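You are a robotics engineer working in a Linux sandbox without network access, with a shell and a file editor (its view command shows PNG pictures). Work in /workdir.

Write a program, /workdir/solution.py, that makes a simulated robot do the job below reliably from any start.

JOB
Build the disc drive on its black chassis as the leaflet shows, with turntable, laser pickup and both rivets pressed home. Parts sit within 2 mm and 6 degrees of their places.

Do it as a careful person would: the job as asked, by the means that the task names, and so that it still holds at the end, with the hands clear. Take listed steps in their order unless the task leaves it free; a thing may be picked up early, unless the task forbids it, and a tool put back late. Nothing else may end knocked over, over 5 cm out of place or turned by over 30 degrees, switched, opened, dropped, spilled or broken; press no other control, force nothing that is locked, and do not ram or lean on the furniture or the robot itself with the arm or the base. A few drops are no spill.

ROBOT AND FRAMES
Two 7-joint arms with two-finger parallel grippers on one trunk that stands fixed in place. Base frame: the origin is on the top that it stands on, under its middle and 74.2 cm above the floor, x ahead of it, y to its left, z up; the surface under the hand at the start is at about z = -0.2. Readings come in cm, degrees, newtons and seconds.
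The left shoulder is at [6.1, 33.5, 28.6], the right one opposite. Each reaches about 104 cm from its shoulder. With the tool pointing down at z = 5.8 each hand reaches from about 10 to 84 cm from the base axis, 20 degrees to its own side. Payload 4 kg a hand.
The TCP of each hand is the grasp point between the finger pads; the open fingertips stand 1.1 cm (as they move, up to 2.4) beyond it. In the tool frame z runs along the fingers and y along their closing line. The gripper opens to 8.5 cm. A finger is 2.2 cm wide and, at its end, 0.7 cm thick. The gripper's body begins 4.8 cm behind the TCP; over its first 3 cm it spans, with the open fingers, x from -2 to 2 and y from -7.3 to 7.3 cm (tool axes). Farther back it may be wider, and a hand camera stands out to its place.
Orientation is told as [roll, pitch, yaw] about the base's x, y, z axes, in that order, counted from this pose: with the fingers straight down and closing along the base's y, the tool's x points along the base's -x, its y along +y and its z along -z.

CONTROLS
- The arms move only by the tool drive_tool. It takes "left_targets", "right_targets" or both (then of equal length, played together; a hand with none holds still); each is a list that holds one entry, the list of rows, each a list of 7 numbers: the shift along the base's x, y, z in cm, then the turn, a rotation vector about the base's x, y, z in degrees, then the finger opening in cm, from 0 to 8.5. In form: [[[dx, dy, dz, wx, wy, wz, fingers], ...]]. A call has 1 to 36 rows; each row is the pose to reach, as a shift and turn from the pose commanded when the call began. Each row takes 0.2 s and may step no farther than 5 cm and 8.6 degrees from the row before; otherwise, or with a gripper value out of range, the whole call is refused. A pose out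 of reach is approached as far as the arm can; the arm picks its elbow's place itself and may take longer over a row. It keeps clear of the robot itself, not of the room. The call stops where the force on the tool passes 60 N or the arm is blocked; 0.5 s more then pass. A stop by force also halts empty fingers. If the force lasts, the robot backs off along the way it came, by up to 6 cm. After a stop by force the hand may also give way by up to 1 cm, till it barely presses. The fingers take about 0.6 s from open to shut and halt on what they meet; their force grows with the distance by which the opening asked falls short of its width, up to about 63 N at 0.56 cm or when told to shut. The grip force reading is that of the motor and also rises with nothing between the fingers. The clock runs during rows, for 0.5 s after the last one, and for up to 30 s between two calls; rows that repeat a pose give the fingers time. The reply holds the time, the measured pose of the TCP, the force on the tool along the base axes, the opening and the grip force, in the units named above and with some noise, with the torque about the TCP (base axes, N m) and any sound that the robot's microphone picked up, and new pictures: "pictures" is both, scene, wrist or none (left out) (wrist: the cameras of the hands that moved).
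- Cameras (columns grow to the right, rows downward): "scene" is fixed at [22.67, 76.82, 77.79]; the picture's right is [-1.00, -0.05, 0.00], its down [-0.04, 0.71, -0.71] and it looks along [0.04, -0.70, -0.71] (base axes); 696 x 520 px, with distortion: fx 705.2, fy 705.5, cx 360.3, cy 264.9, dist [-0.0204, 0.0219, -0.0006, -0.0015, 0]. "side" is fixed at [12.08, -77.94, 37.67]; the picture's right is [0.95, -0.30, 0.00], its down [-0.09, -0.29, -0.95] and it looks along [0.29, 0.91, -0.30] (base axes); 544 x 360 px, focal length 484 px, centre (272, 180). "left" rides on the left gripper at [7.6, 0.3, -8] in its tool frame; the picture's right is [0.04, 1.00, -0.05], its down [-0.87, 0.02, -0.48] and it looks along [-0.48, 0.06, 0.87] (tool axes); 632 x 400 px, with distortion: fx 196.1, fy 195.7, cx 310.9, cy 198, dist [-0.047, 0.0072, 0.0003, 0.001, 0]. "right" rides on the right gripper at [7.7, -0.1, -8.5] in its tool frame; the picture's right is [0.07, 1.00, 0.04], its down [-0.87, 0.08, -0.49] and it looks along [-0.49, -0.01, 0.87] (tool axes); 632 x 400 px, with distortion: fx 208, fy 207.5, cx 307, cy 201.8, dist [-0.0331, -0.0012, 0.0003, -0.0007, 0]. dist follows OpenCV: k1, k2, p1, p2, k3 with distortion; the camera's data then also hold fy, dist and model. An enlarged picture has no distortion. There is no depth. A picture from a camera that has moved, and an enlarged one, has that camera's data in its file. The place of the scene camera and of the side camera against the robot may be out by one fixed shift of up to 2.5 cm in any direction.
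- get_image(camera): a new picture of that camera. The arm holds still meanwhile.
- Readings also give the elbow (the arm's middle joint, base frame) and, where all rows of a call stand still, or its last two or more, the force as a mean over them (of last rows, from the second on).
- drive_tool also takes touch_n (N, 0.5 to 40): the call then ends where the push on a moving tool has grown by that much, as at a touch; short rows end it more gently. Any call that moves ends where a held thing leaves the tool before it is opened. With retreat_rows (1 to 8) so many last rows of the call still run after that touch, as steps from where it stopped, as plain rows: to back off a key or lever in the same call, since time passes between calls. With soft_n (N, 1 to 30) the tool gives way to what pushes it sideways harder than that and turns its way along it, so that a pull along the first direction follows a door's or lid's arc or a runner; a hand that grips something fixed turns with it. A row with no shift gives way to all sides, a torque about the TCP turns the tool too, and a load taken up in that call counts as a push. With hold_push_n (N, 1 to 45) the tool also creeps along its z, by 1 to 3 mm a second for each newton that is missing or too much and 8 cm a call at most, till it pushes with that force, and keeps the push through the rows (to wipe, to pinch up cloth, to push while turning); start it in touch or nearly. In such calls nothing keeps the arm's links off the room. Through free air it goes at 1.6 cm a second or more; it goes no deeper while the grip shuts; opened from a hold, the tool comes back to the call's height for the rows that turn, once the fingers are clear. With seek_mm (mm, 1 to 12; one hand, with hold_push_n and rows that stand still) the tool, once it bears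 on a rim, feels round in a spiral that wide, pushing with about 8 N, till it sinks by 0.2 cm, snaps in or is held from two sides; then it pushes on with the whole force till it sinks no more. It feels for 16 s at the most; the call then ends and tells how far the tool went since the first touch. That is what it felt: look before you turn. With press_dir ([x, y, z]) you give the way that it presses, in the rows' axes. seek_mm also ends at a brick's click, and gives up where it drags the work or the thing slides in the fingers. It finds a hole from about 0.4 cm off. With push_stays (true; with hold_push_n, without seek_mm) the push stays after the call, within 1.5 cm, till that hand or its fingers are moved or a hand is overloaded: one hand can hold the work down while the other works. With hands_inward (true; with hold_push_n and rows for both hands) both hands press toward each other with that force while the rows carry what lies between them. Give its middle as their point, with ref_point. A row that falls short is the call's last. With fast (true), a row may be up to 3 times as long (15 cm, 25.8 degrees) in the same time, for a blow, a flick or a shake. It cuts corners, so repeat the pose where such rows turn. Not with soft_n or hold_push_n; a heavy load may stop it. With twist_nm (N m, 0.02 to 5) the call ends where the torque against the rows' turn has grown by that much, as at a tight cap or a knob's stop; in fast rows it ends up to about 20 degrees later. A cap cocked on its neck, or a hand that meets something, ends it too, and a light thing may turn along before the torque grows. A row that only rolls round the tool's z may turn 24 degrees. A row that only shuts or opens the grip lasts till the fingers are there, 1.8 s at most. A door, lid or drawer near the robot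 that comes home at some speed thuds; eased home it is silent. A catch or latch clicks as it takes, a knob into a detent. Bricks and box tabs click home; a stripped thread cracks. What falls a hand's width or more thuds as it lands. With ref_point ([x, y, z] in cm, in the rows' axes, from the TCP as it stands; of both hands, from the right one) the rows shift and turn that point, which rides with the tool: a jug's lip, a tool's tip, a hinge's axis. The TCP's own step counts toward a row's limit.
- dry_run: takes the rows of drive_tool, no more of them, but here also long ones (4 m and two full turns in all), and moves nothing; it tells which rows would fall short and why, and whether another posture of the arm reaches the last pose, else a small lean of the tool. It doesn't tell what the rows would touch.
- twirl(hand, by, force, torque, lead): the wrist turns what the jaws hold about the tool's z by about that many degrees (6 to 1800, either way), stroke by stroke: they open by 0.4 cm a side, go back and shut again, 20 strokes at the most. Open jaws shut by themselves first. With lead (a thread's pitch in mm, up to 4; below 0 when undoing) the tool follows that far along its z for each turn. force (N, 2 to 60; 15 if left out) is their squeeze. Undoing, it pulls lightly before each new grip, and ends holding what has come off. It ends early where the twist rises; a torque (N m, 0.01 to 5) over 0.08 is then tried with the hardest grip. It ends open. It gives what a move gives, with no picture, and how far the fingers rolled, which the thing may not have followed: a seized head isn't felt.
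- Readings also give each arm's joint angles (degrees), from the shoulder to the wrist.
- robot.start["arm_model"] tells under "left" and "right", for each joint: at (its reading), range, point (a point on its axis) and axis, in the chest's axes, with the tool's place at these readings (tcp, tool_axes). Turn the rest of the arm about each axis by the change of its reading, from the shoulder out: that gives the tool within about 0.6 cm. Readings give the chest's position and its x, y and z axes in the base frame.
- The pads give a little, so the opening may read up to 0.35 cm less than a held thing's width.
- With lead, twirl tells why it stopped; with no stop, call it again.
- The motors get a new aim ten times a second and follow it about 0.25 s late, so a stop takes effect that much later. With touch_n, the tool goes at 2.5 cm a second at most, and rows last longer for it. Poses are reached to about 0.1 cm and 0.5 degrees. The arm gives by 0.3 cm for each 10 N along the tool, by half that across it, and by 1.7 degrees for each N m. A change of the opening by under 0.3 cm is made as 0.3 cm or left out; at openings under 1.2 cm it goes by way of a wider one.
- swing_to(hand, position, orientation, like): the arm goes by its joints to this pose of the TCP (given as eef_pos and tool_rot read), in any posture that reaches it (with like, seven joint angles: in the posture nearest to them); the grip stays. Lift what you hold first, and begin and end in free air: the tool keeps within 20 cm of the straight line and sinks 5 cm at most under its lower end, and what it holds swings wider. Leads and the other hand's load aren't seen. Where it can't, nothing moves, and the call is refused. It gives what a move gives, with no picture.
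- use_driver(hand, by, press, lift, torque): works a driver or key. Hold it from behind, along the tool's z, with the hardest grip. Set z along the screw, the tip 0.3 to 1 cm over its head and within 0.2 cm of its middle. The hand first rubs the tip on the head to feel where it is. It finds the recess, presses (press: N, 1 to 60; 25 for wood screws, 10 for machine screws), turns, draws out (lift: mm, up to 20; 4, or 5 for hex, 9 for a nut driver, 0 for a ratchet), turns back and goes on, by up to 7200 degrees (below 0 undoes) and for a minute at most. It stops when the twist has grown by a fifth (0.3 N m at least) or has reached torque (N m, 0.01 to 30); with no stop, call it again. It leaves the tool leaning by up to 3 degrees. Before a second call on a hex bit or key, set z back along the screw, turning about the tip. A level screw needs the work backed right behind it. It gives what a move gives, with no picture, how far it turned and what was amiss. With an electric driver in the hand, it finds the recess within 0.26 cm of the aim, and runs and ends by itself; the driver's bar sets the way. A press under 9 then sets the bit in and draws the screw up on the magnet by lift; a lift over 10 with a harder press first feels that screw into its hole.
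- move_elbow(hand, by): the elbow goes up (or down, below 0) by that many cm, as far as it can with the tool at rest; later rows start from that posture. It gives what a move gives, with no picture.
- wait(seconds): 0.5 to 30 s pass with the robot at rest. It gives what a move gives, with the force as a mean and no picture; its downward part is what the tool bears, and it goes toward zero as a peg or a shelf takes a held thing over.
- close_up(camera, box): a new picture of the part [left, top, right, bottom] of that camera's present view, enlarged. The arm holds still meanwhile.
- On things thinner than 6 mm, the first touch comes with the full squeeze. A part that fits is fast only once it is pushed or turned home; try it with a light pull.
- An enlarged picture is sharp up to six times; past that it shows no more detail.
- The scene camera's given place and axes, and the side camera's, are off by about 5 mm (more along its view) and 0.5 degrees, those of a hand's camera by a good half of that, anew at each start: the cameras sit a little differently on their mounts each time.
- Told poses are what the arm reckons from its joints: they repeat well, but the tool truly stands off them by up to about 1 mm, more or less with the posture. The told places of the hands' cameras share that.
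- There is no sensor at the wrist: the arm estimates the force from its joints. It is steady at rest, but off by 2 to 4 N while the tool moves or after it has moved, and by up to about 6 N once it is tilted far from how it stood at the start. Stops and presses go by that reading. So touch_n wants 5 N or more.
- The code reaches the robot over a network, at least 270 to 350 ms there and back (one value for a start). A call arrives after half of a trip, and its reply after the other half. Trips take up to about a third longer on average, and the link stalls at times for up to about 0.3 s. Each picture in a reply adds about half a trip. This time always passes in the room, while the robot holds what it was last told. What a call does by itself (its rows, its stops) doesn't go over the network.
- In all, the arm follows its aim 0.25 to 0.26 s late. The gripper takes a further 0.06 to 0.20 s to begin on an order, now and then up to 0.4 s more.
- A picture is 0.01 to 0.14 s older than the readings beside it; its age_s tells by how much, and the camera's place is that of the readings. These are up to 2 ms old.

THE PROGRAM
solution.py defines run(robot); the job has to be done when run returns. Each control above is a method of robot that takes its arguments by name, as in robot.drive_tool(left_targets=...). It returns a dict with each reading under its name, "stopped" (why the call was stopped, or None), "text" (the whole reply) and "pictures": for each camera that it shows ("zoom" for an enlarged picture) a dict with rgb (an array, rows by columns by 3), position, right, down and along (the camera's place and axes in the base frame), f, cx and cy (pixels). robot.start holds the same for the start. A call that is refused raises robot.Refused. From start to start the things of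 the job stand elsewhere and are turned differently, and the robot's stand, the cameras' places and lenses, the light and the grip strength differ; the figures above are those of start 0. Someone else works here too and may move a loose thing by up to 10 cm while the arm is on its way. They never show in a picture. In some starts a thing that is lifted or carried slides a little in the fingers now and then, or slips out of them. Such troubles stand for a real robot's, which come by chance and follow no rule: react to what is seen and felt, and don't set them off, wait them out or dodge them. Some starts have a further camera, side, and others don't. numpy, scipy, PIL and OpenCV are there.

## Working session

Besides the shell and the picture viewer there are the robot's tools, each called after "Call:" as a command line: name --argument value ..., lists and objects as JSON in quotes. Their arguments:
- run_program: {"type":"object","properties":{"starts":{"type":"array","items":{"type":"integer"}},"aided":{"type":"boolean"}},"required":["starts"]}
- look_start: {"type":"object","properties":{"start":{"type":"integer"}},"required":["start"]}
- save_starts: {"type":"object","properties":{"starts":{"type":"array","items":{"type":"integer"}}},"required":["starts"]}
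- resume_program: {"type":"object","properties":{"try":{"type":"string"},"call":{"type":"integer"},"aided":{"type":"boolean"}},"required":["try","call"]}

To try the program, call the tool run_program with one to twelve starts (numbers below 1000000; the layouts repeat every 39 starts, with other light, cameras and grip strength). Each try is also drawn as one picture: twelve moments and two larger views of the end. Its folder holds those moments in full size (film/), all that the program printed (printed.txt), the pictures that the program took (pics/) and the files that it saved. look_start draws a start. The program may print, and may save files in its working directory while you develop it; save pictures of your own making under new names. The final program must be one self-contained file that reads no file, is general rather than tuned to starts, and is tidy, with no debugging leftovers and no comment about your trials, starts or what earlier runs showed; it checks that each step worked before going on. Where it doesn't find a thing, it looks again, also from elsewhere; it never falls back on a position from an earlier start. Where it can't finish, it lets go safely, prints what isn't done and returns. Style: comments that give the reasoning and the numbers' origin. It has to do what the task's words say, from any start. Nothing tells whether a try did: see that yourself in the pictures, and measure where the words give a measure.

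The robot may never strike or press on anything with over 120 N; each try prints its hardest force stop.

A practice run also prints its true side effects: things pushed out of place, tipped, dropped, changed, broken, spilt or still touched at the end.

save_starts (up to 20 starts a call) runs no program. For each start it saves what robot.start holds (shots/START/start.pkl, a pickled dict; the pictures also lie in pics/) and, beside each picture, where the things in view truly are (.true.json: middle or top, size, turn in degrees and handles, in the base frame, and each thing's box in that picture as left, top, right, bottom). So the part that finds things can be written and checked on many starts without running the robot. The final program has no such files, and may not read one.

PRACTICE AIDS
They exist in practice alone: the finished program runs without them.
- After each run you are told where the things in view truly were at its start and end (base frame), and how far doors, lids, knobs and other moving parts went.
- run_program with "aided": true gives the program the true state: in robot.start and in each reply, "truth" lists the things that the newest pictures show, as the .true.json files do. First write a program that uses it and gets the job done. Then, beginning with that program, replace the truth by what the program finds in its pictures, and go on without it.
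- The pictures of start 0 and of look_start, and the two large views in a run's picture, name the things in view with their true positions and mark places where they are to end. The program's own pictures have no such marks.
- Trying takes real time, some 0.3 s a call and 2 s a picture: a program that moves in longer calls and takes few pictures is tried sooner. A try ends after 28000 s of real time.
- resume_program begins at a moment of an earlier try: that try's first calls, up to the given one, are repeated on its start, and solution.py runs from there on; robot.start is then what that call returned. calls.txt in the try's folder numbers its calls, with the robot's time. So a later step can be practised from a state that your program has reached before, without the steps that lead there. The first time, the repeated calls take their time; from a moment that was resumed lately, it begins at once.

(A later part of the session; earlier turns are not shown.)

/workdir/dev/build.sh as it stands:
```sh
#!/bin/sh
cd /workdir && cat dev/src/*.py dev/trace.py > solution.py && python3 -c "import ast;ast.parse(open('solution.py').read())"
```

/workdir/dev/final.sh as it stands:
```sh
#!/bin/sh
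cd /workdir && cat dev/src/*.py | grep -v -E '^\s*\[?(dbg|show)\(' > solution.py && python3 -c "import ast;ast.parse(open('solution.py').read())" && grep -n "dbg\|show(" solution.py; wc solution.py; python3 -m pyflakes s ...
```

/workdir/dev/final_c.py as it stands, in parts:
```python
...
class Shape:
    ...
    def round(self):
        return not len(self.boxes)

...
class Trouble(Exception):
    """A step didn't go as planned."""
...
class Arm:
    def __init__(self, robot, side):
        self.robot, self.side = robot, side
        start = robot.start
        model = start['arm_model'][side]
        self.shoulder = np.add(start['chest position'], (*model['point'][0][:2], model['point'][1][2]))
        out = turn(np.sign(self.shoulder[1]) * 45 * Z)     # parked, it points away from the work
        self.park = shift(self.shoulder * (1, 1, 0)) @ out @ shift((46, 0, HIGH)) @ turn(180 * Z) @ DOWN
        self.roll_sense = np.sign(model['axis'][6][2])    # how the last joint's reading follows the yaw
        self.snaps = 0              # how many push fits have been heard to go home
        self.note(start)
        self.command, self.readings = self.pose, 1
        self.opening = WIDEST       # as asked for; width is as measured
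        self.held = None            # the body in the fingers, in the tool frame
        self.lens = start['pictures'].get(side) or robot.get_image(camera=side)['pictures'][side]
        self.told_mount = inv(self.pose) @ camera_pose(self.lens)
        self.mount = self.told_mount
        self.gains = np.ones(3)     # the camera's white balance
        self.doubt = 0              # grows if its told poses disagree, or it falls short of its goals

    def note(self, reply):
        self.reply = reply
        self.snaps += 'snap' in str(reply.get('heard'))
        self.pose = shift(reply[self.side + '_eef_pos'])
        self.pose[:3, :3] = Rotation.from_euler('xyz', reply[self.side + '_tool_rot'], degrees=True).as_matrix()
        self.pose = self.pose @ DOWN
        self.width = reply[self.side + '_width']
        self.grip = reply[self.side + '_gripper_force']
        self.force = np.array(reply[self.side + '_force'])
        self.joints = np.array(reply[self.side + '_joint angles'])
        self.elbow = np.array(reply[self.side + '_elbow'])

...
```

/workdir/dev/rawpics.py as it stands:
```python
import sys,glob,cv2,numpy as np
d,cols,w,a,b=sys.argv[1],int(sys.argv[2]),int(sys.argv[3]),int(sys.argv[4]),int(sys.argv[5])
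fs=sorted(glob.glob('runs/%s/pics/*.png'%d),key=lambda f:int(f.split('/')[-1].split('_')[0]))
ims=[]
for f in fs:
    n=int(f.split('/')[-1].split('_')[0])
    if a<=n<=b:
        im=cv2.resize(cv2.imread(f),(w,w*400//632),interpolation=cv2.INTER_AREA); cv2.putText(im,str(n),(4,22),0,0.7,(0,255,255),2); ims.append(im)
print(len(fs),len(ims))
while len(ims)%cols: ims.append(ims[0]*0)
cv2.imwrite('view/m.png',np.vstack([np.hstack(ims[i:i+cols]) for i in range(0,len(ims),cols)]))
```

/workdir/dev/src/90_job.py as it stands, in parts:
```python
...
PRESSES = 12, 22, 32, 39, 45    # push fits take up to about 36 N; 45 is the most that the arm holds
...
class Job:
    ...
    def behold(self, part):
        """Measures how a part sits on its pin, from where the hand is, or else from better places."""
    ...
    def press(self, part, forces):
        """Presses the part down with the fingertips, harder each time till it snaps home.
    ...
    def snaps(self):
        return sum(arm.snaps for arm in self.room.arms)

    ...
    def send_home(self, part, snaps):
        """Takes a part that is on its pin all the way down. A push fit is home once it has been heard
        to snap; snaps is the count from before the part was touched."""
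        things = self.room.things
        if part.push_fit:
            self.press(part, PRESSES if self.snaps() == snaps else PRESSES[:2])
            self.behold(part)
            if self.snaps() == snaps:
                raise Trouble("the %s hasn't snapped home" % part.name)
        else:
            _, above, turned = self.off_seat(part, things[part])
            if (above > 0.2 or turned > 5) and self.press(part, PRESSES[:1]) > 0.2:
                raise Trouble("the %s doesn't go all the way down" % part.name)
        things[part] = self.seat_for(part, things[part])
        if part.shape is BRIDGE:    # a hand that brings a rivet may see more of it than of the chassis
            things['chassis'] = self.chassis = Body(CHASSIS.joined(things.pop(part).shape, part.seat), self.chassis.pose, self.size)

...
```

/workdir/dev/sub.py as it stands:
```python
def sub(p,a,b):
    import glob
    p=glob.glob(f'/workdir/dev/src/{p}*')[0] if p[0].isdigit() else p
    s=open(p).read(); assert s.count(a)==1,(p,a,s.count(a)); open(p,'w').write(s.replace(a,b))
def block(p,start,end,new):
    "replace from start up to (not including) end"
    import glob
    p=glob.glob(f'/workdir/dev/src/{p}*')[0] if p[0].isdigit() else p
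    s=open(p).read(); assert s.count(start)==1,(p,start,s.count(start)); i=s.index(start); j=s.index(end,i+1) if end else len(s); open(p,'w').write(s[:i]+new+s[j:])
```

Call:
resume_program --try "043_start362" --call 410

```text
start 362: the program ran to its end; ended at 791 s after 20 calls; force stops 0; side effects: drive rivet0 is still touched; picture: runs/045_start362/film.png
truly, at the start (base frame, cm): rubber damper middle [15.2, 28.5, 0.1], turned 92.0 degrees; rubber damper middle [21.3, 33.3, 0.9], turned -143.0 degrees; rubber damper middle [40.0, 37.5, 0.0], turned -174.0 degrees; rubber damper middle [17.0, 33.2, 0.9], turned -93.0 degrees; motor frame middle [41.3, -12.0, 1.1], turned 92.0 degrees; large gear middle [46.8, 33.4, 1.1], turned 54.0 degrees; double gear middle [41.3, 27.7, 1.4], turned 127.0 degrees; belt pulley middle [23.4, 0.6, 1.3], turned 69.0 degrees; clamp bridge middle [24.3, -12.9, 0.7], turned 177.0 degrees; disc clamper middle [30.8, 27.4, 1.2], turned 136.0 degrees; laser pickup middle [28.1, -23.3, 0.9], turned 31.0 degrees; disc turntable middle [33.5, -12.6, 0.8], turned -144.0 degrees; push rivet middle [32.1, 23.1, 0.8], turned 169.0 degrees; push rivet middle [21.3, 19.6, 0.8], turned 149.0 degrees; drive chassis middle [34.3, 6.3, 3.2], turned -87.0 degrees; disc drive leaflet middle [60.4, 7.7, 13.2], turned -87.0 degrees
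truly, at the end (base frame, cm): rubber damper middle [32.3, 8.1, 2.1], turned 93.0 degrees; rubber damper middle [36.2, 8.2, 2.1], turned 49.0 degrees; motor frame middle [34.5, 3.5, 3.7], turned -87.0 degrees; large gear middle [30.6, 12.4, 2.3], turned 12.0 degrees; double gear middle [33.6, 13.7, 2.6], turned 108.0 degrees; belt pulley middle [36.3, 12.7, 3.3], turned 67.0 degrees; clamp bridge middle [34.3, 6.3, 6.2], turned 93.0 degrees; disc clamper middle [30.8, 27.3, 1.2], turned 136.0 degrees; laser pickup middle [34.6, 1.9, 4.4], turned -87.0 degrees; disc turntable middle [34.4, 6.3, 4.5], turned -149.0 degrees; push rivet middle [39.6, 6.6, 7.1], turned -91.0 degrees; push rivet middle [21.3, 19.5, 0.8], turned -122.0 degrees; drive chassis middle [34.3, 6.3, 3.2], turned -87.0 degrees; teal job board middle [33.3, 6.3, 0.6], turned -87.0 degrees; disc drive leaflet middle [60.4, 7.7, 13.2], turned -87.0 degrees; yellow signal plug middle [44.3, -67.2, -0.2], turned 45.0 degrees
759.1 None ]
right_elbow: [22.28, -38.7, 67.0]
left joints allow a turn about the tool's z of: [350.0, -120.0]
chest position: [0.01, -0.01, 28.58]
chest axes: [[1.0, 0.0, 0.0], [0.0, 1.0, 0.0], [0.0, 0.0, 1.0]]
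start 761.4 [39.59, 6.49, 11.13] [0.3, 0.1, -102.1] [0.4, 0.6, 0.2] 0.0 74.2 None 
touch 765.1 [39.59, 6.53, 9.46] [0.3, 0.1, -102.1] [-0.7, 0.7, 1.1] 0.0 83.8 None stopped in row 14 (left hand): the force on the tool changed by as much as was a
press 12 766.7 [39.6, 6.54, 9.43] [0.3, -0.2, -102.2] [-1.8, 1.3, 13.8] 0.0 83.1 None 
press 22 768.2 [39.59, 6.55, 9.42] [0.6, -0.3, -102.2] [-1.8, 1.8, 23.0] 0.0 83.7 None 
press 32 769.8 [39.58, 6.55, 9.41] [0.9, -0.4, -102.2] [-3.3, 2.6, 34.9] 0.0 84.2 None 
press 39 771.4 [39.57, 6.58, 9.4] [1.2, -0.5, -102.2] [-3.4, 2.7, 42.4] 0.0 83.3 None 
press 45 773.0 [39.56, 6.58, 9.39] [1.4, -0.6, -102.2] [-3.2, 2.3, 48.1] 0.0 83.8 None 
up 774.6 [39.87, 6.29, 10.74] [0.0, -0.1, -102.2] [0.5, 0.0, -0.2] 0.0 74.5 None 
over 776.2 [39.65, 6.49, 11.04] [0.0, -0.1, -102.1] [0.9, 0.5, -1.4] 2.59 0.1 None 
down 778.6 [39.57, 6.46, 8.81] [0.0, -0.1, -102.1] [0.4, 1.1, -0.1] 2.59 0.1 None 
grip 780.0 [39.59, 6.45, 8.81] [0.0, -0.1, -102.1] [0.7, 0.4, 0.0] 1.27 75.3 None 
pull 781.3 [39.59, 6.46, 8.81] [0.1, -0.1, -102.1] [1.0, 0.1, -3.0] 1.27 75.7 None 
pull 782.7 [39.58, 6.47, 8.97] [0.1, -0.1, -102.1] [1.4, 0.2, -4.2] 1.27 75.4 None 
pull 784.1 [39.57, 6.49, 9.08] [0.0, -0.1, -102.1] [0.5, 0.3, -4.0] 1.27 75.8 None 
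pull 785.5 [39.57, 6.46, 9.4] [0.0, -0.1, -102.1] [-0.4, 1.2, -0.3] 1.27 75.9 None 
pull 786.9 [39.6, 6.47, 9.46] [0.1, -0.1, -102.1] [-0.4, 0.7, -2.4] 1.27 75.4 None 
pull 788.2 [39.6, 6.46, 9.71] [0.1, -0.1, -102.1] [-0.2, 0.3, -0.6] 1.27 75.4 None 
pull 789.6 [39.58, 6.49, 9.85] [0.1, -0.1, -102.1] [0.6, 0.1, -0.7] 1.27 76.1 pop 
pull 791.0 [39.56, 6.49, 9.97] [0.1, -0.1, -102.1] [0.7, 0.4, -1.3] 1.27 75.4 None
```

Call:
resume_program --try "043_start362" --call 419

```text
start 362: the program ran to its end; ended at 793 s after 13 calls; force stops 0; side effects: drive rivet0 is still touched; picture: runs/046_start362/film.png
truly, at the start (base frame, cm): rubber damper middle [15.2, 28.5, 0.1], turned 92.0 degrees; rubber damper middle [21.3, 33.3, 0.9], turned -143.0 degrees; rubber damper middle [40.0, 37.5, 0.0], turned -174.0 degrees; rubber damper middle [17.0, 33.2, 0.9], turned -93.0 degrees; motor frame middle [41.3, -12.0, 1.1], turned 92.0 degrees; large gear middle [46.8, 33.4, 1.1], turned 54.0 degrees; double gear middle [41.3, 27.7, 1.4], turned 127.0 degrees; belt pulley middle [23.4, 0.6, 1.3], turned 69.0 degrees; clamp bridge middle [24.3, -12.9, 0.7], turned 177.0 degrees; disc clamper middle [30.8, 27.4, 1.2], turned 136.0 degrees; laser pickup middle [28.1, -23.3, 0.9], turned 31.0 degrees; disc turntable middle [33.5, -12.6, 0.8], turned -144.0 degrees; push rivet middle [32.1, 23.1, 0.8], turned 169.0 degrees; push rivet middle [21.3, 19.6, 0.8], turned 149.0 degrees; drive chassis middle [34.3, 6.3, 3.2], turned -87.0 degrees; disc drive leaflet middle [60.4, 7.7, 13.2], turned -87.0 degrees
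truly, at the end (base frame, cm): rubber damper middle [32.3, 8.1, 2.1], turned 93.0 degrees; rubber damper middle [36.2, 8.2, 2.1], turned 49.0 degrees; motor frame middle [34.5, 3.5, 3.7], turned -87.0 degrees; large gear middle [30.6, 12.4, 2.3], turned 12.0 degrees; double gear middle [33.6, 13.7, 2.6], turned 108.0 degrees; belt pulley middle [36.3, 12.7, 3.3], turned 67.0 degrees; clamp bridge middle [34.3, 6.3, 6.2], turned 93.0 degrees; disc clamper middle [30.8, 27.4, 1.2], turned 136.0 degrees; laser pickup middle [34.6, 1.9, 4.4], turned -87.0 degrees; disc turntable middle [34.4, 6.3, 4.5], turned -149.0 degrees; push rivet middle [39.6, 6.6, 7.1], turned -91.0 degrees; push rivet middle [21.3, 19.5, 0.8], turned -122.0 degrees; drive chassis middle [34.3, 6.3, 3.2], turned -87.0 degrees; teal job board middle [33.3, 6.3, 0.6], turned -87.0 degrees; disc drive leaflet middle [60.4, 7.7, 13.2], turned -87.0 degrees; yellow signal plug middle [44.3, -67.2, -0.2], turned 45.0 degrees
774.3 None 5.87 times; it has an f, cx and cy of its own
start 776.7 [39.68, 6.44, 12.78] [-0.1, -0.1, -102.3] [-0.1, 0.5, -1.3] 0.0 74.5 None 
over 778.3 [39.62, 6.55, 11.01] [-0.1, -0.1, -102.3] [-0.4, 0.8, -0.3] 2.59 0.0 None 
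down 780.7 [39.58, 6.54, 8.71] [-0.1, -0.1, -102.3] [-0.4, 0.7, 0.4] 2.59 0.1 None 
grip 782.0 [39.61, 6.54, 8.75] [0.0, -0.1, -102.2] [0.3, 0.8, 0.5] 1.27 75.8 None 
pull 783.4 [39.61, 6.54, 8.75] [0.0, -0.1, -102.2] [0.6, 0.5, -2.5] 1.27 75.8 None 
pull 784.8 [39.61, 6.53, 8.9] [0.0, -0.1, -102.2] [1.2, 0.5, -4.0] 1.27 75.8 None 
pull 786.2 [39.62, 6.54, 9.07] [0.0, -0.1, -102.2] [0.7, 0.0, -4.2] 1.27 75.8 None 
pull 787.6 [39.61, 6.54, 9.36] [0.0, -0.1, -102.2] [0.2, 1.4, -1.5] 1.27 76.1 None 
pull 789.0 [39.61, 6.53, 9.41] [0.0, -0.1, -102.2] [0.6, 1.6, -2.3] 1.27 75.6 None 
pull 790.4 [39.6, 6.54, 9.58] [0.0, -0.1, -102.2] [0.5, 0.6, -2.1] 1.27 75.8 None 
pull 791.8 [39.61, 6.54, 9.82] [0.0, -0.2, -102.2] [1.0, -0.3, -0.3] 1.27 76.1 pop 
pull 793.1 [39.59, 6.56, 9.91] [0.0, -0.1, -102.3] [0.8, 0.8, -0.8] 1.27 75.9 None
```

```bash
cd /workdir && cp dev/final_c.py solution.py; grep -c "hasn't snapped" runs/*/printed.txt | grep -v ":0"; python3 - <<'EOF'
import glob,re,collections,numpy as np
D=collections.defaultdict(list)
for f in sorted(glob.glob('runs/0[1-4]*_start*/log.txt')):
    if int(f[5:8])<18: continue
    part=None;sn=0
    for l in open(f):
        if l.startswith('== '):
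            p=l[3:].rsplit(' ',1)
            if p[0]!=part: sn=0
            part=p[0]
        if "'heard': 'snap'" in l: sn+=1
        if l.startswith('touched'): t=eval(l[8:])[2]; sn0=sn
        if l.startswith('pressed'):
            m=re.match(r'pressed (\[.*\]) (\d+)',l)
            if not m: continue
            z=eval(m[1])[2]; k=part.split()[-1]
            if k in('turntable','pickup','rivet'):
                D[k,'pre' if sn0 else 'snap' if sn else 'none'].append((t,z,int(m[2])))
                if not sn: print(f,part,t,z,m[2])
for k,v in sorted(D.items()):
    v=np.array(v); print(k,len(v),'touch',np.percentile(v[:,0],[0,10,50,90,100]).round(2),'end',np.percentile(v[:,1],[0,10,50,90,100]).round(2),collections.Counter(v[:,2].astype(int).tolist()))
EOF
```

```text
runs/043_start362/printed.txt:12
runs/019_start124/log.txt front rivet 1.19 1.1 45
runs/019_start136/log.txt front rivet 1.0 0.92 45Traceback (most recent call last):
  File "<stdin>", line 16, in <module>
AttributeError: 'NoneType' object has no attribute 'split'
```

```bash
cd /workdir; cmp solution.py dev/final_c.py && echo same; python3 - <<'EOF'
import glob,re,collections,numpy as np
D=collections.defaultdict(list)
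for f in sorted(glob.glob('runs/0[1-4]*_start*/log.txt')):
    if int(f[5:8])<18: continue
    part='x';sn=0;sn0=0;t=0
    for l in open(f):
        if l.startswith('== '):
            p=l[3:].rsplit(' ',1)
            if p[0]!=part: sn=0
            part=p[0]
        if "'heard': 'snap'" in l: sn+=1
        if l.startswith('touched ['): t=eval(l[8:l.index(']')+1])[2]; sn0=sn
        if l.startswith('pressed'):
            m=re.match(r'pressed (\[.*\]) (\d+)',l)
            if not m: continue
            z=eval(m[1])[2]; k=part.split()[-1]
            if k in('turntable','pickup','rivet'):
                D[k,'pre' if sn0 else 'snap' if sn else 'none'].append((t,z,int(m[2])))
                if not sn: print(f,part,t,z,m[2])
for k,v in sorted(D.items()):
    v=np.array(v); print(k,len(v),'touch',np.percentile(v[:,0],[0,10,50,90,100]).round(2),'end',np.percentile(v[:,1],[0,10,50,90,100]).round(2),dict(collections.Counter(v[:,2].astype(int).tolist())))
EOF
```

```text
same
runs/019_start124/log.txt front rivet 1.19 1.1 45
runs/019_start136/log.txt front rivet 1.0 0.92 45
('pickup', 'pre') 10 touch [0.04 0.06 0.12 0.2  0.2 ] end [0.03 0.03 0.1  0.17 0.19] {12: 10}
('pickup', 'snap') 60 touch [0.01 0.16 0.22 0.28 0.36] end [-0.16  0.01  0.06  0.12  0.18] {32: 24, 22: 24, 12: 12}
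('rivet', 'none') 2 touch [1.   1.02 1.1  1.17 1.19] end [0.92 0.94 1.01 1.08 1.1 ] {45: 2}
('rivet', 'pre') 7 touch [0.05 0.07 0.13 0.19 0.21] end [0.03 0.04 0.08 0.11 0.12] {12: 6, 22: 1}
('rivet', 'snap') 125 touch [0.24 0.51 0.69 0.85 1.26] end [-0.09  0.    0.06  0.14  0.25] {22: 43, 12: 16, 32: 61, 39: 5}
('turntable', 'pre') 7 touch [0.   0.02 0.05 0.13 0.16] end [-0.02 -0.01  0.03  0.07  0.09] {12: 7}
('turntable', 'snap') 64 touch [0.   0.1  0.16 0.2  0.29] end [-0.16 -0.06 -0.02  0.05  0.1 ] {22: 24, 12: 14, 32: 21, 39: 5}
```

```bash
cd /workdir && python3 - <<'EOF'
exec(open('dev/sub.py').read())
block('90','''        """Takes a part that is on its pin all the way down.''','''        else:
            _, above, turned''','''        """Takes a part that is on its pin all the way down. A push fit is home once it has been heard to
        snap; snaps is the count from before the part was touched. A sound between two calls isn't told,
        so a fit is also home if it twice feels to be down under more force than any fit takes."""
        things = self.room.things
        if part.push_fit:
            for _ in range(2):
                above = self.press(part, PRESSES[:2] if self.snaps() > snaps else PRESSES)
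                self.behold(part)
                if self.snaps() > snaps:
                    break
                if above > 0.3:
                    raise Trouble("the %s hasn't snapped home" % part.name)
            else:
                print('The %s feels to be home, but no snap was heard.' % part.name)
''')
sub('40',"""        self.snaps += 'snap' in str(reply.get('heard'))
""","""        heard = str(reply.get('heard'))
        self.snaps += heard.count('snap') - heard.count('pop')
""")
sub('40',"# how many push fits have been heard to go home","# push fits heard to go home, less those heard to pop out")
EOF
grep -n -A26 "def send_home" dev/src/90_job.py; grep -h -B5 -A3 "passed 60\|60 N\|force.*limit" runs/032_start19[24]/log.txt | cut -c1-250 | head -30; python3 dev/rawpics.py 043_start335 10 190 150 700
```

```text
363:    def send_home(self, part, snaps):
364-        """Takes a part that is on its pin all the way down. A push fit is home once it has been heard to
365-        snap; snaps is the count from before the part was touched. A sound between two calls isn't told,
366-        so a fit is also home if it twice feels to be down under more force than any fit takes."""
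367-        things = self.room.things
368-        if part.push_fit:
369-            for _ in range(2):
370-                above = self.press(part, PRESSES[:2] if self.snaps() > snaps else PRESSES)
371-                self.behold(part)
372-                if self.snaps() > snaps:
373-                    break
374-                if above > 0.3:
375-                    raise Trouble("the %s hasn't snapped home" % part.name)
376-            else:
377-                print('The %s feels to be home, but no snap was heard.' % part.name)
378-        else:
379-            _, above, turned = self.off_seat(part, things[part])
380-            if (above > 0.2 or turned > 5) and self.press(part, PRESSES[:1]) > 0.2:
381-                raise Trouble("the %s doesn't go all the way down" % part.name)
382-        things[part] = self.seat_for(part, things[part])
383-        if part.shape is BRIDGE:    # a hand that brings a rivet may see more of it than of the chassis
384-            things['chassis'] = self.chassis = Body(CHASSIS.joined(things.pop(part).shape, part.seat), self.chassis.pose, self.size)
385-
386-    def recover(self):
387-        """Frees the hand after trouble: what it still holds is set down, what it lost is noted as lost."""
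388-        room, arm, part = self.room, self.room.arm, self.picked
389-        if arm.held and arm.holding:
  #498 847/1216s l drive 1  [26.16, -12.92, 11.37] [0.1, -0.1, -171.0] F [-1.3, -0.6, 0.8] w 0.0 69.0 q [57, 38, -14, 90, 11, 52, -84]  
  #499 850/1222s l drive 14 {'touch_n': 7} [26.18, -13.0, 10.37] [0.4, -0.1, -171.1] F [0.2, 0.3, 1.1] w 0.0 68.7 q [57, 39, -14, 91, 11, 50, -84] stopped in row 12 (left hand): the force on the tool changed by as much as was asked; the commanded pos
touched [0.02, -0.11, 0.65, -0.37, -0.01, -0.1]
  #500 851/1226s l drive 4 {'hold_push_n': 12, 'press_dir': [-0.11560481865033947, 0.2630671648919181, -0.9578262852211513]} [26.12, -12.9, 10.33] [0.5, -0.2, -171.2] F [-0.2, 0.1, 11.3] w 0.0 76.6 q [57, 39, -14, 91, 11, 49, -84]  
  #501 853/1231s l drive 4 {'hold_push_n': 22, 'press_dir': [-0.11560481865033947, 0.2630671648919181, -0.9578262852211513]} [26.13, -12.91, 10.17] [1.0, -0.1, -171.2] F [-0.3, -0.7, 21.7] w 0.0 76.0 q [57, 39, -14, 92, 11, 48, -84]  
  #502 854/1236s l drive 4 {'hold_push_n': 32, 'press_dir': [-0.11560481865033947, 0.2630671648919181, -0.9578262852211513]} [26.13, -12.86, 9.73] [1.1, -0.1, -171.2] F [-1.2, 1.2, 1.9] w 0.0 76.7 q [57, 39, -13, 93, 11, 47, -84] stopped in row 4 (le
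pressed [-0.03, 0.03, 0.01, -1.06, -0.12, -0.2] 32
  #503 856/1239s l drive 3  [26.38, -13.53, 11.89] [1.2, -0.1, -171.1] F [-1.0, 0.9, -1.3] w 0.0 69.3 q [57, 38, -14, 90, 10, 51, -83]  
  #504 857/1240s l drive 3  [26.42, -13.49, 14.93] [1.3, -0.1, -171.1] F [-0.5, 0.7, 0.1] w 0.0 68.8 q [56, 35, -14, 88, 9, 55, -83]  
--
  #436 728/1061s l drive 14 {'touch_n': 7} [41.97, -5.76, 9.51] [0.0, -0.1, -126.5] F [-0.6, -1.0, 2.2] w 0.0 59.9 q [46, 42, 0, 86, 0, 51, -100] stopped in row 12 (left hand): the force on the tool changed by as much as was asked; the commanded pose
touched [-0.0, -0.07, 0.66, -0.14, 0.19, 0.12]
  #437 730/1066s l drive 4 {'hold_push_n': 12, 'press_dir': [-0.1957188115438078, 0.21038762831338012, -0.9578262852211513]} [41.96, -5.72, 9.48] [0.4, -0.2, -126.6] F [-1.6, -1.2, 12.4] w 0.0 64.9 q [46, 41, 0, 86, 0, 51, -100]  
  #438 732/1072s l drive 4 {'hold_push_n': 22, 'press_dir': [-0.1957188115438078, 0.21038762831338012, -0.9578262852211513]} [41.95, -5.7, 9.37] [0.9, -0.3, -126.5] F [-1.0, -1.0, 21.3] w 0.0 64.4 q [46, 41, 0, 87, 0, 50, -100]  
  #439 733/1078s l drive 4 {'hold_push_n': 32, 'press_dir': [-0.1957188115438078, 0.21038762831338012, -0.9578262852211513]} [41.97, -5.72, 9.26] [1.3, -0.4, -126.5] F [-1.1, -1.3, 32.1] w 0.0 64.2 q [46, 41, 0, 88, 0, 49, -100]  
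  #440 734/1083s l drive 4 {'hold_push_n': 39, 'press_dir': [-0.1957188115438078, 0.21038762831338012, -0.9578262852211513]} [41.88, -5.62, 8.9] [1.1, -0.4, -126.6] F [-0.7, 0.4, 2.6] w 0.0 64.7 q [46, 41, 0, 88, 0, 48, -100] stopped in row 2 (left h
pressed [-0.09, 0.07, 0.05, -1.04, -0.51, 0.02] 39
  #441 736/1087s l drive 3  [42.43, -6.28, 11.44] [1.2, -0.4, -126.6] F [0.6, -1.6, 0.4] w 0.0 58.9 q [46, 40, 0, 85, 0, 53, -100]  
  #442 737/1088s l drive 3  [42.46, -6.26, 14.43] [1.2, -0.4, -126.6] F [-0.1, -0.7, -0.9] w 0.0 60.0 q [46, 38, 0, 83, 0, 57, -100]  
166 120
```

View /workdir/view/m.png

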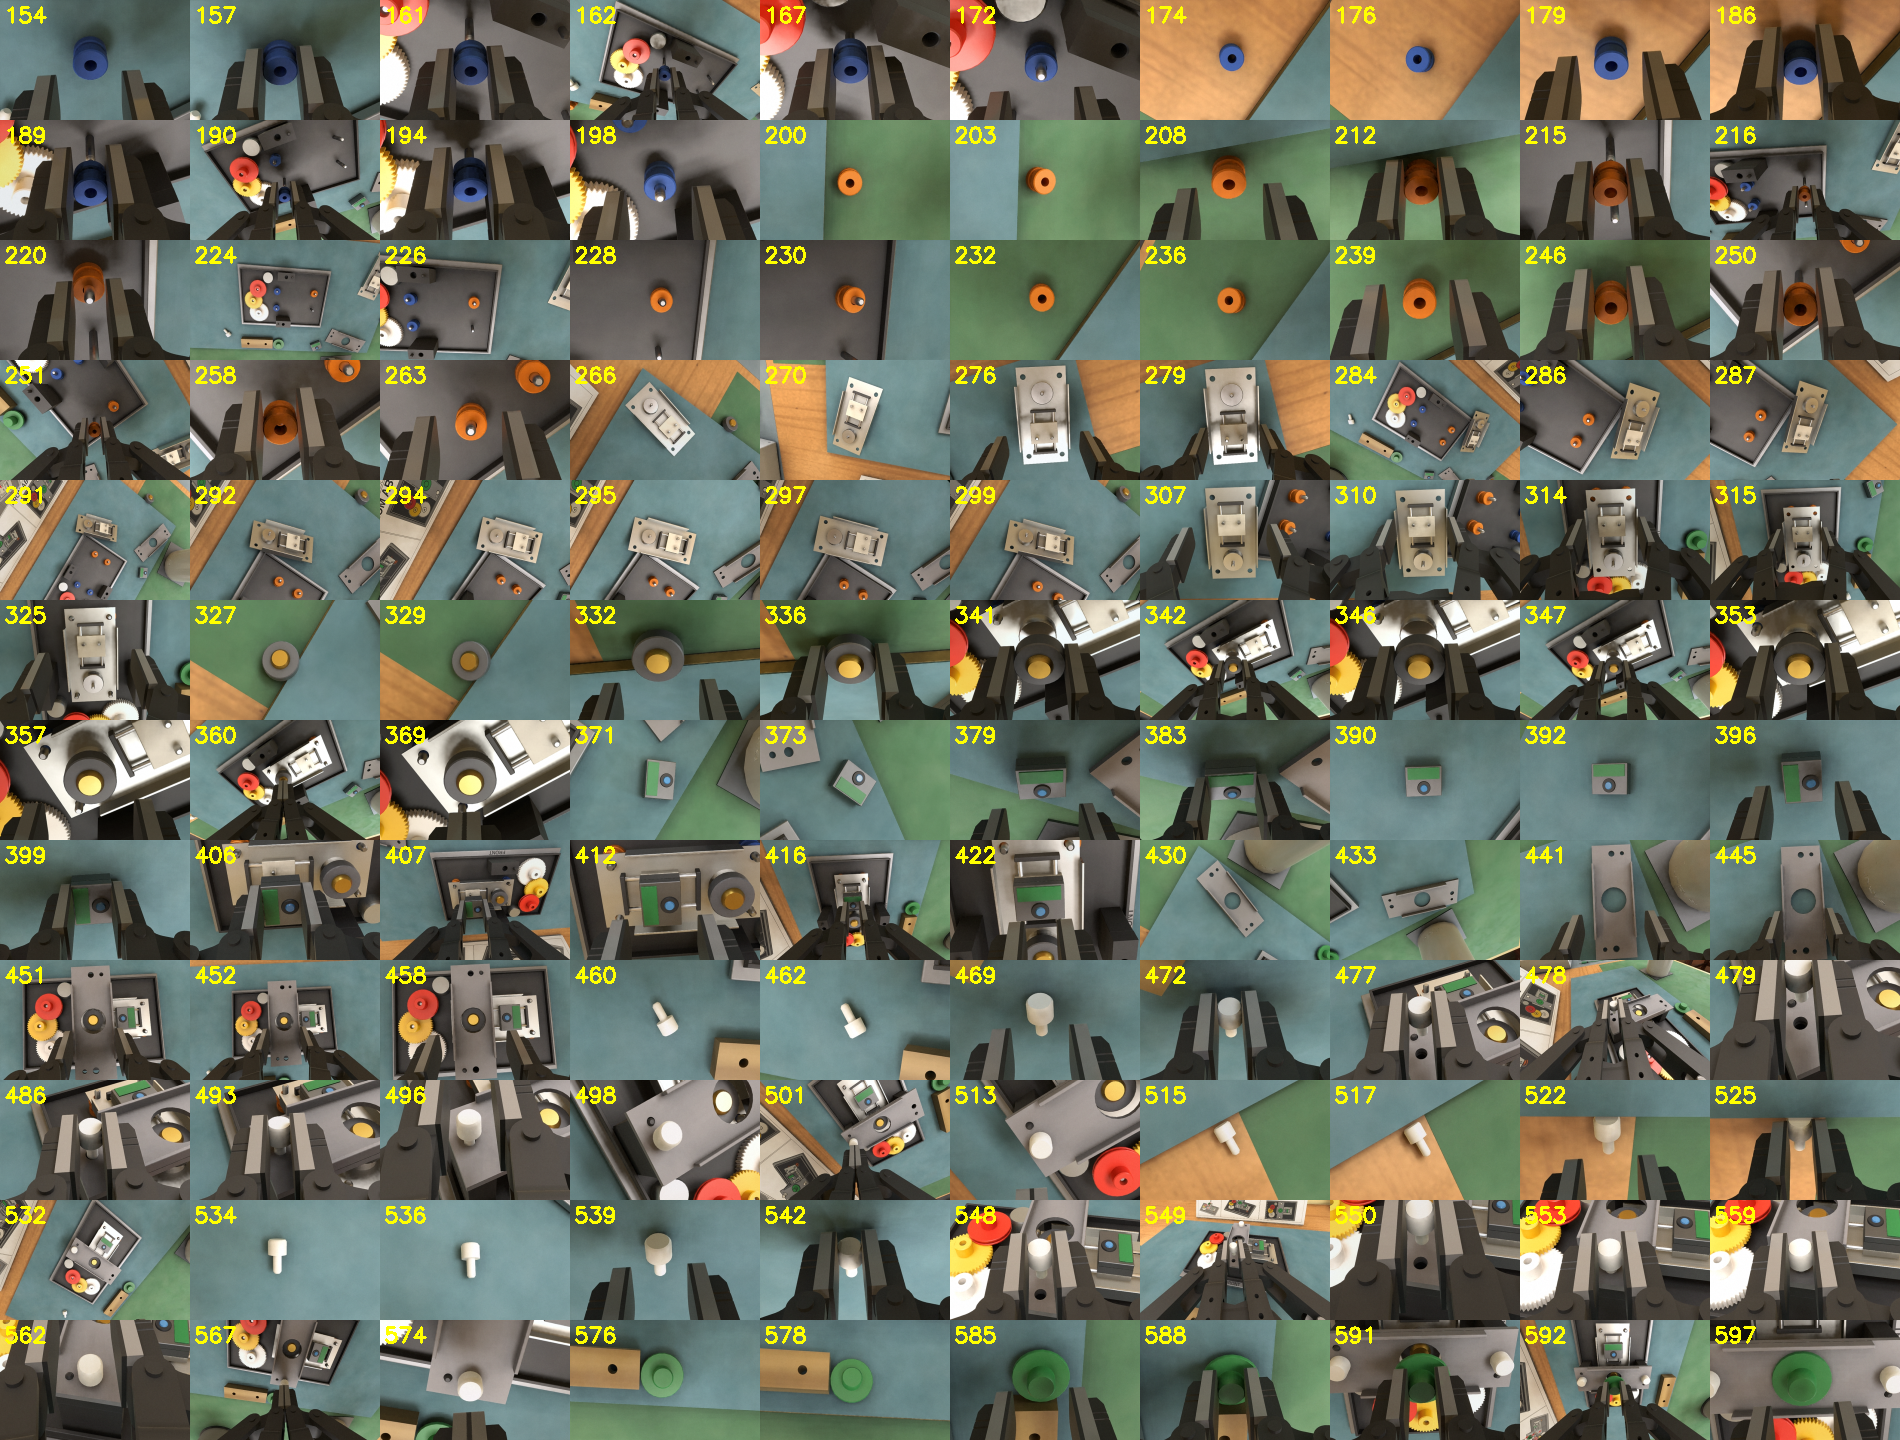

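```bash
cd /workdir && sh dev/final.sh >/dev/null; cp solution.py dev/final_d.py; sh dev/build.sh && sed -i "s/heard = str(reply.get('heard'))/heard = ''/" solution.py && grep -n "heard" solution.py | head
```

```text
796:        self.snaps = 0              # push fits heard to go home, less those heard to pop out
809:        heard = ''
810:        self.snaps += heard.count('snap') - heard.count('pop')
2048:        """Takes a part that is on its pin all the way down. A push fit is home once it has been heard to
2061:                print('The %s feels to be home, but no snap was heard.' % part.name)
```

Call:
run_program --starts '[362,335]'

```text
start 362: the program ran to its end; ended at 1002 s after 580 calls; force stops 0; side effects: none; picture: runs/047_start362/film.png
truly, at the start (base frame, cm): rubber damper middle [15.2, 28.5, 0.1], turned 92.0 degrees; rubber damper middle [21.3, 33.3, 0.9], turned -143.0 degrees; rubber damper middle [40.0, 37.5, 0.0], turned -174.0 degrees; rubber damper middle [17.0, 33.2, 0.9], turned -93.0 degrees; motor frame middle [41.3, -12.0, 1.1], turned 92.0 degrees; large gear middle [46.8, 33.4, 1.1], turned 54.0 degrees; double gear middle [41.3, 27.7, 1.4], turned 127.0 degrees; belt pulley middle [23.4, 0.6, 1.3], turned 69.0 degrees; clamp bridge middle [24.3, -12.9, 0.7], turned 177.0 degrees; disc clamper middle [30.8, 27.4, 1.2], turned 136.0 degrees; laser pickup middle [28.1, -23.3, 0.9], turned 31.0 degrees; disc turntable middle [33.5, -12.6, 0.8], turned -144.0 degrees; push rivet middle [32.1, 23.1, 0.8], turned 169.0 degrees; push rivet middle [21.3, 19.6, 0.8], turned 149.0 degrees; drive chassis middle [34.3, 6.3, 3.2], turned -87.0 degrees; disc drive leaflet middle [60.4, 7.7, 13.2], turned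 -87.0 degrees
truly, at the end (base frame, cm): rubber damper middle [32.3, 8.0, 2.1], turned -41.0 degrees; rubber damper middle [36.3, 8.2, 2.1], turned 63.0 degrees; rubber damper middle [36.8, -1.0, 2.1], turned -137.0 degrees; rubber damper middle [32.8, -1.2, 2.1], turned -162.0 degrees; motor frame middle [34.6, 3.4, 3.7], turned -87.0 degrees; large gear middle [30.7, 12.4, 2.3], turned 19.0 degrees; double gear middle [33.7, 13.8, 2.6], turned 119.0 degrees; belt pulley middle [36.4, 12.7, 3.3], turned 72.0 degrees; clamp bridge middle [34.4, 6.3, 6.2], turned 93.0 degrees; disc clamper middle [34.4, 6.3, 6.3], turned 105.0 degrees; laser pickup middle [34.6, 1.8, 4.4], turned -87.0 degrees; disc turntable middle [34.4, 6.3, 4.5], turned -152.0 degrees; push rivet middle [39.6, 6.6, 5.9], turned -106.0 degrees; push rivet middle [29.1, 6.1, 5.9], turned 167.0 degrees; yellow signal plug middle [44.3, -67.2, -0.2], turned 45.0 degrees; red signal plug middle [44.7, -70.9, -0.2], turned 93.0 degrees
The turntable feels to be home, but no snap was heard.
The laser pickup feels to be home, but no snap was heard.
The rear rivet feels to be home, but no snap was heard.
The front rivet feels to be home, but no snap was heard.
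The drive is built.

start 335: the program ran to its end; ended at 1218 s after 652 calls; force stops 0; side effects: none; picture: runs/047_start335/film.png
truly, at the start (base frame, cm): rubber damper middle [39.1, 13.2, 0.4], turned 149.0 degrees; rubber damper middle [27.8, -0.9, 1.3], turned 113.0 degrees; rubber damper middle [15.1, -0.3, 0.4], turned -54.0 degrees; rubber damper middle [23.7, 14.6, 0.4], turned 102.0 degrees; motor frame middle [34.5, -40.0, 1.5], turned 160.0 degrees; large gear middle [45.7, 9.6, 1.4], turned -24.0 degrees; double gear middle [32.6, 2.1, 1.8], turned -89.0 degrees; belt pulley middle [38.8, 0.6, 1.7], turned 127.0 degrees; clamp bridge middle [17.1, -34.9, 1.1], turned 157.0 degrees; disc clamper middle [17.7, -14.9, 1.6], turned 96.0 degrees; laser pickup middle [16.4, -25.9, 1.3], turned 22.0 degrees; disc turntable middle [23.5, -45.0, 0.8], turned -169.0 degrees; push rivet middle [21.9, -1.2, 1.2], turned 3.0 degrees; push rivet middle [33.8, 11.7, 0.4], turned 88.0 degrees; disc drive leaflet middle [55.9, -19.5, 12.9], turned -96.0 degrees; drive chassis middle [30.0, -16.9, 3.5], turned -96.0 degrees
truly, at the end (base frame, cm): rubber damper middle [28.3, -15.1, 2.4], turned 91.0 degrees; rubber damper middle [32.1, -15.5, 2.4], turned 128.0 degrees; rubber damper middle [31.3, -24.1, 2.4], turned -53.0 degrees; rubber damper middle [27.5, -23.8, 2.4], turned 107.0 degrees; motor frame middle [29.8, -19.6, 3.9], turned -96.0 degrees; large gear middle [27.4, -10.8, 2.7], turned -104.0 degrees; double gear middle [30.4, -9.9, 2.9], turned -88.0 degrees; belt pulley middle [32.8, -11.3, 3.6], turned 156.0 degrees; clamp bridge middle [30.0, -16.9, 6.3], turned -96.0 degrees; disc clamper middle [30.0,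 -16.9, 6.4], turned 101.0 degrees; laser pickup middle [29.7, -21.1, 4.6], turned -95.0 degrees; disc turntable middle [30.1, -16.9, 4.7], turned -100.0 degrees; push rivet middle [35.0, -17.4, 6.0], turned 54.0 degrees; push rivet middle [25.1, -16.5, 6.0], turned 180.0 degrees; small disc player middle [46.5, -71.0, 3.2], turned -98.0 degrees; green signal plug middle [31.7, -66.0, 0.3], turned 84.0 degrees
The turntable feels to be home, but no snap was heard.
The laser pickup feels to be home, but no snap was heard.
Trying again: the rear rivet doesn't come to lie handily.
The rear rivet feels to be home, but no snap was heard.
Trying again: the front rivet doesn't show between the fingers.
The front rivet feels to be home, but no snap was heard.
The drive is built.
```

```bash
cd /workdir && cp dev/final_d.py solution.py; grep -c "'heard': 'snap'" runs/047_*/log.txt; grep -h "^pressed" runs/047_*/log.txt | awk '{printf "%s ", $4}'; echo; sed -n '/^== rear rivet 0/,$p' runs/047_start335/log.txt | grep -v "^  #" | grep "^==\|^plan\|^lies\|^nudge\|TROUBLE\|^gripped\|^before\|^in hand" | head -70 | cut -c1-150
```

```text
runs/047_start335/log.txt:4
runs/047_start362/log.txt:4
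-0.11, -0.1, -0.19, 0.05, 0.01, 0.02, -0.01, -0.05, -0.09, -0.08, 0.08, 0.09, 0.12, 0.09, -0.03, -0.02, 
== rear rivet 0
lies [21.9, -1.31, 1.32] 91.62 0.79
plan False 8.99 left 7.62 6.0 0
before grip 0.76 0.89 67.79 [-0.07, 0.01, -0.11, -0.02, 0.04, 0.16]
gripped 1.22 1.21 18.7
in hand 0.56 0.71 21.31 [0.01, 0.02, 0.02, -0.01, 0.03, 0.1]
in hand 0.6 0.71 23.82 [0.0, 0.02, -0.03, -0.84, 1.59, 0.02]
lies [29.73, 1.11, 1.32] 91.59 0.79
plan False 6.8 left 1.59 0.0 0
before grip 0.78 0.9 75.22 [0.03, -0.05, -0.09, -0.04, -0.02, -0.02]
gripped 1.22 1.21 18.7
in hand 0.56 0.69 20.11 [-0.02, -0.06, -0.01, -0.03, -0.02, -0.0]
in hand 0.57 0.7 21.7 [-0.01, -0.06, -0.07, -1.47, -0.85, 0.03]
lies [29.89, 1.14, 1.32] 92.2 0.77
plan False 7.07 left 2.2 0.0 0
before grip 0.76 0.87 66.87 [-0.01, -0.02, -0.08, -0.05, -0.03, 0.41]
gripped 1.22 1.21 18.5
in hand 0.5 0.71 16.43 [0.03, -0.11, -0.03, -0.01, -0.01, -0.05]
in hand 0.52 0.73 17.77 [0.03, -0.1, -0.09, -1.53, -0.89, -0.05]
lies [29.88, 1.1, 1.34] 91.16 0.81
plan False 6.65 left 1.16 0.0 0
before grip 0.79 0.91 73.84 [0.04, -0.07, -0.1, -0.04, -0.02, 0.15]
gripped 1.22 1.21 18.3
in hand 0.5 0.72 15.71 [0.03, -0.03, -0.02, 0.01, 0.0, 0.06]
in hand 0.48 0.7 13.15 [0.02, -0.02, -0.02, 0.42, 0.23, 0.1]
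lies [29.88, 1.14, 1.31] 92.25 0.76
plan False 7.14 left 2.25 0.0 0
before grip 0.75 0.86 68.91 [0.01, -0.02, -0.07, -0.05, -0.03, 0.35]
gripped 1.22 1.21 19.0
in hand 0.49 0.66 13.07 [0.04, -0.03, -0.0, -0.03, -0.02, 0.07]
in hand 0.6 0.75 26.68 [0.04, -0.03, -0.09, -2.25, -1.31, 0.03]
TROUBLE the rear rivet doesn't come to lie handily
== rear rivet 1
lies [29.88, 1.1, 1.33] 91.62 0.79
plan True 26.44 left 13.62 78.0 0.68
before grip 0.78 0.86 70.59 [0.02, -0.01, -0.11, -0.05, -0.03, 0.13]
gripped 1.22 1.21 19.0
in hand 0.5 0.62 11.42 [0.03, -0.07, -0.03, -0.02, -0.01, 0.01]
in hand 0.52 0.65 14.83 [0.02, -0.05, -0.1, -1.01, -0.58, 0.03]
in hand 0.3 0.15 -18.47 [-0.0, -0.01, 0.01, 0.02, -0.01, -0.0]
in hand 0.47 0.48 6.02 [-0.0, -0.0, 0.09, -0.0, 0.0, 0.0]
in hand 0.53 0.67 17.21 [-0.01, 0.04, -0.08, 7.13, -2.79, -0.01]
in hand 0.57 0.74 22.38 [0.0, -0.0, -0.0, -0.0, 0.0, -0.0]
in hand 0.55 0.71 20.35 [-0.0, -0.0, -0.0, -0.0, 0.0, 0.0]
in hand 0.7 0.84 37.72 [-0.12, -0.22, -0.17, -2.38, 1.52, -0.01]
in hand 0.6 0.76 26.53 [-0.0, -0.0, 0.0, 0.01, -0.01, -0.0]
in hand 0.62 0.72 28.36 [-0.0, 0.0, 0.02, 0.0, -0.0, 0.0]
in hand 0.66 0.72 31.58 [-0.02, 0.02, -0.04, 2.08, -0.1, -0.0]
in hand 0.7 0.78 37.33 [0.0, -0.0, 0.0, 0.01, -0.0, -0.0]
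in hand 0.71 0.77 37.37 [0.0, -0.0, 0.01, 0.0, 0.0, -0.0]
in hand 0.72 0.81 37.89 [0.02, -0.0, 0.0, 0.2, -0.57, 0.0]
in hand 0.67 0.77 32.44 [0.0, -0.0, 0.0, 0.01, -0.0, 0.0]
in hand 0.68 0.75 32.43 [0.0, -0.0, 0.01, 0.0, 0.0, 0.0]
== front rivet 0
lies [33.74, 11.65, 0.65] 105.99 -0.11
plan False 8.8 left 15.99 0.0 0
before grip 0.39 0.44 -16.3 [0.04, -0.11, -0.06, -0.0, 0.0, -0.45]
gripped 1.22 1.24 19.0
in hand 0.13 0.05 -51.47 [0.04, 0.04, -0.0, 0.0, -0.0, 0.08]
in hand 0.19 0.21 -35.81 [0.03, 0.34, 0.05, 8.82, -0.35, 0.09]
TROUBLE the front rivet doesn't show between the fingers
== front rivet 1
lies [30.05, 0.91, 1.31] 92.06 0.76
plan True 25.57 left 14.06 78.0 0.68
before grip 0.77 0.87 70.63 [0.02, -0.03, -0.11, -0.04, -0.02, -0.05]
gripped 1.22 1.21 18.2
in hand 0.48 0.65 13.11 [0.06, 0.01, -0.02, -0.02, -0.01, 0.07]
in hand 0.49 0.57 11.61 [0.05, 0.04, -0.1, -1.29, -0.72, -0.07]
in hand 0.49 0.47 8.1 [-0.0, -0.0, -0.0, 0.01, -0.01, -0.0]
in hand 0.5 0.46 8.68 [0.0, -0.0, -0.02, 0.0, -0.0, -0.0]
```

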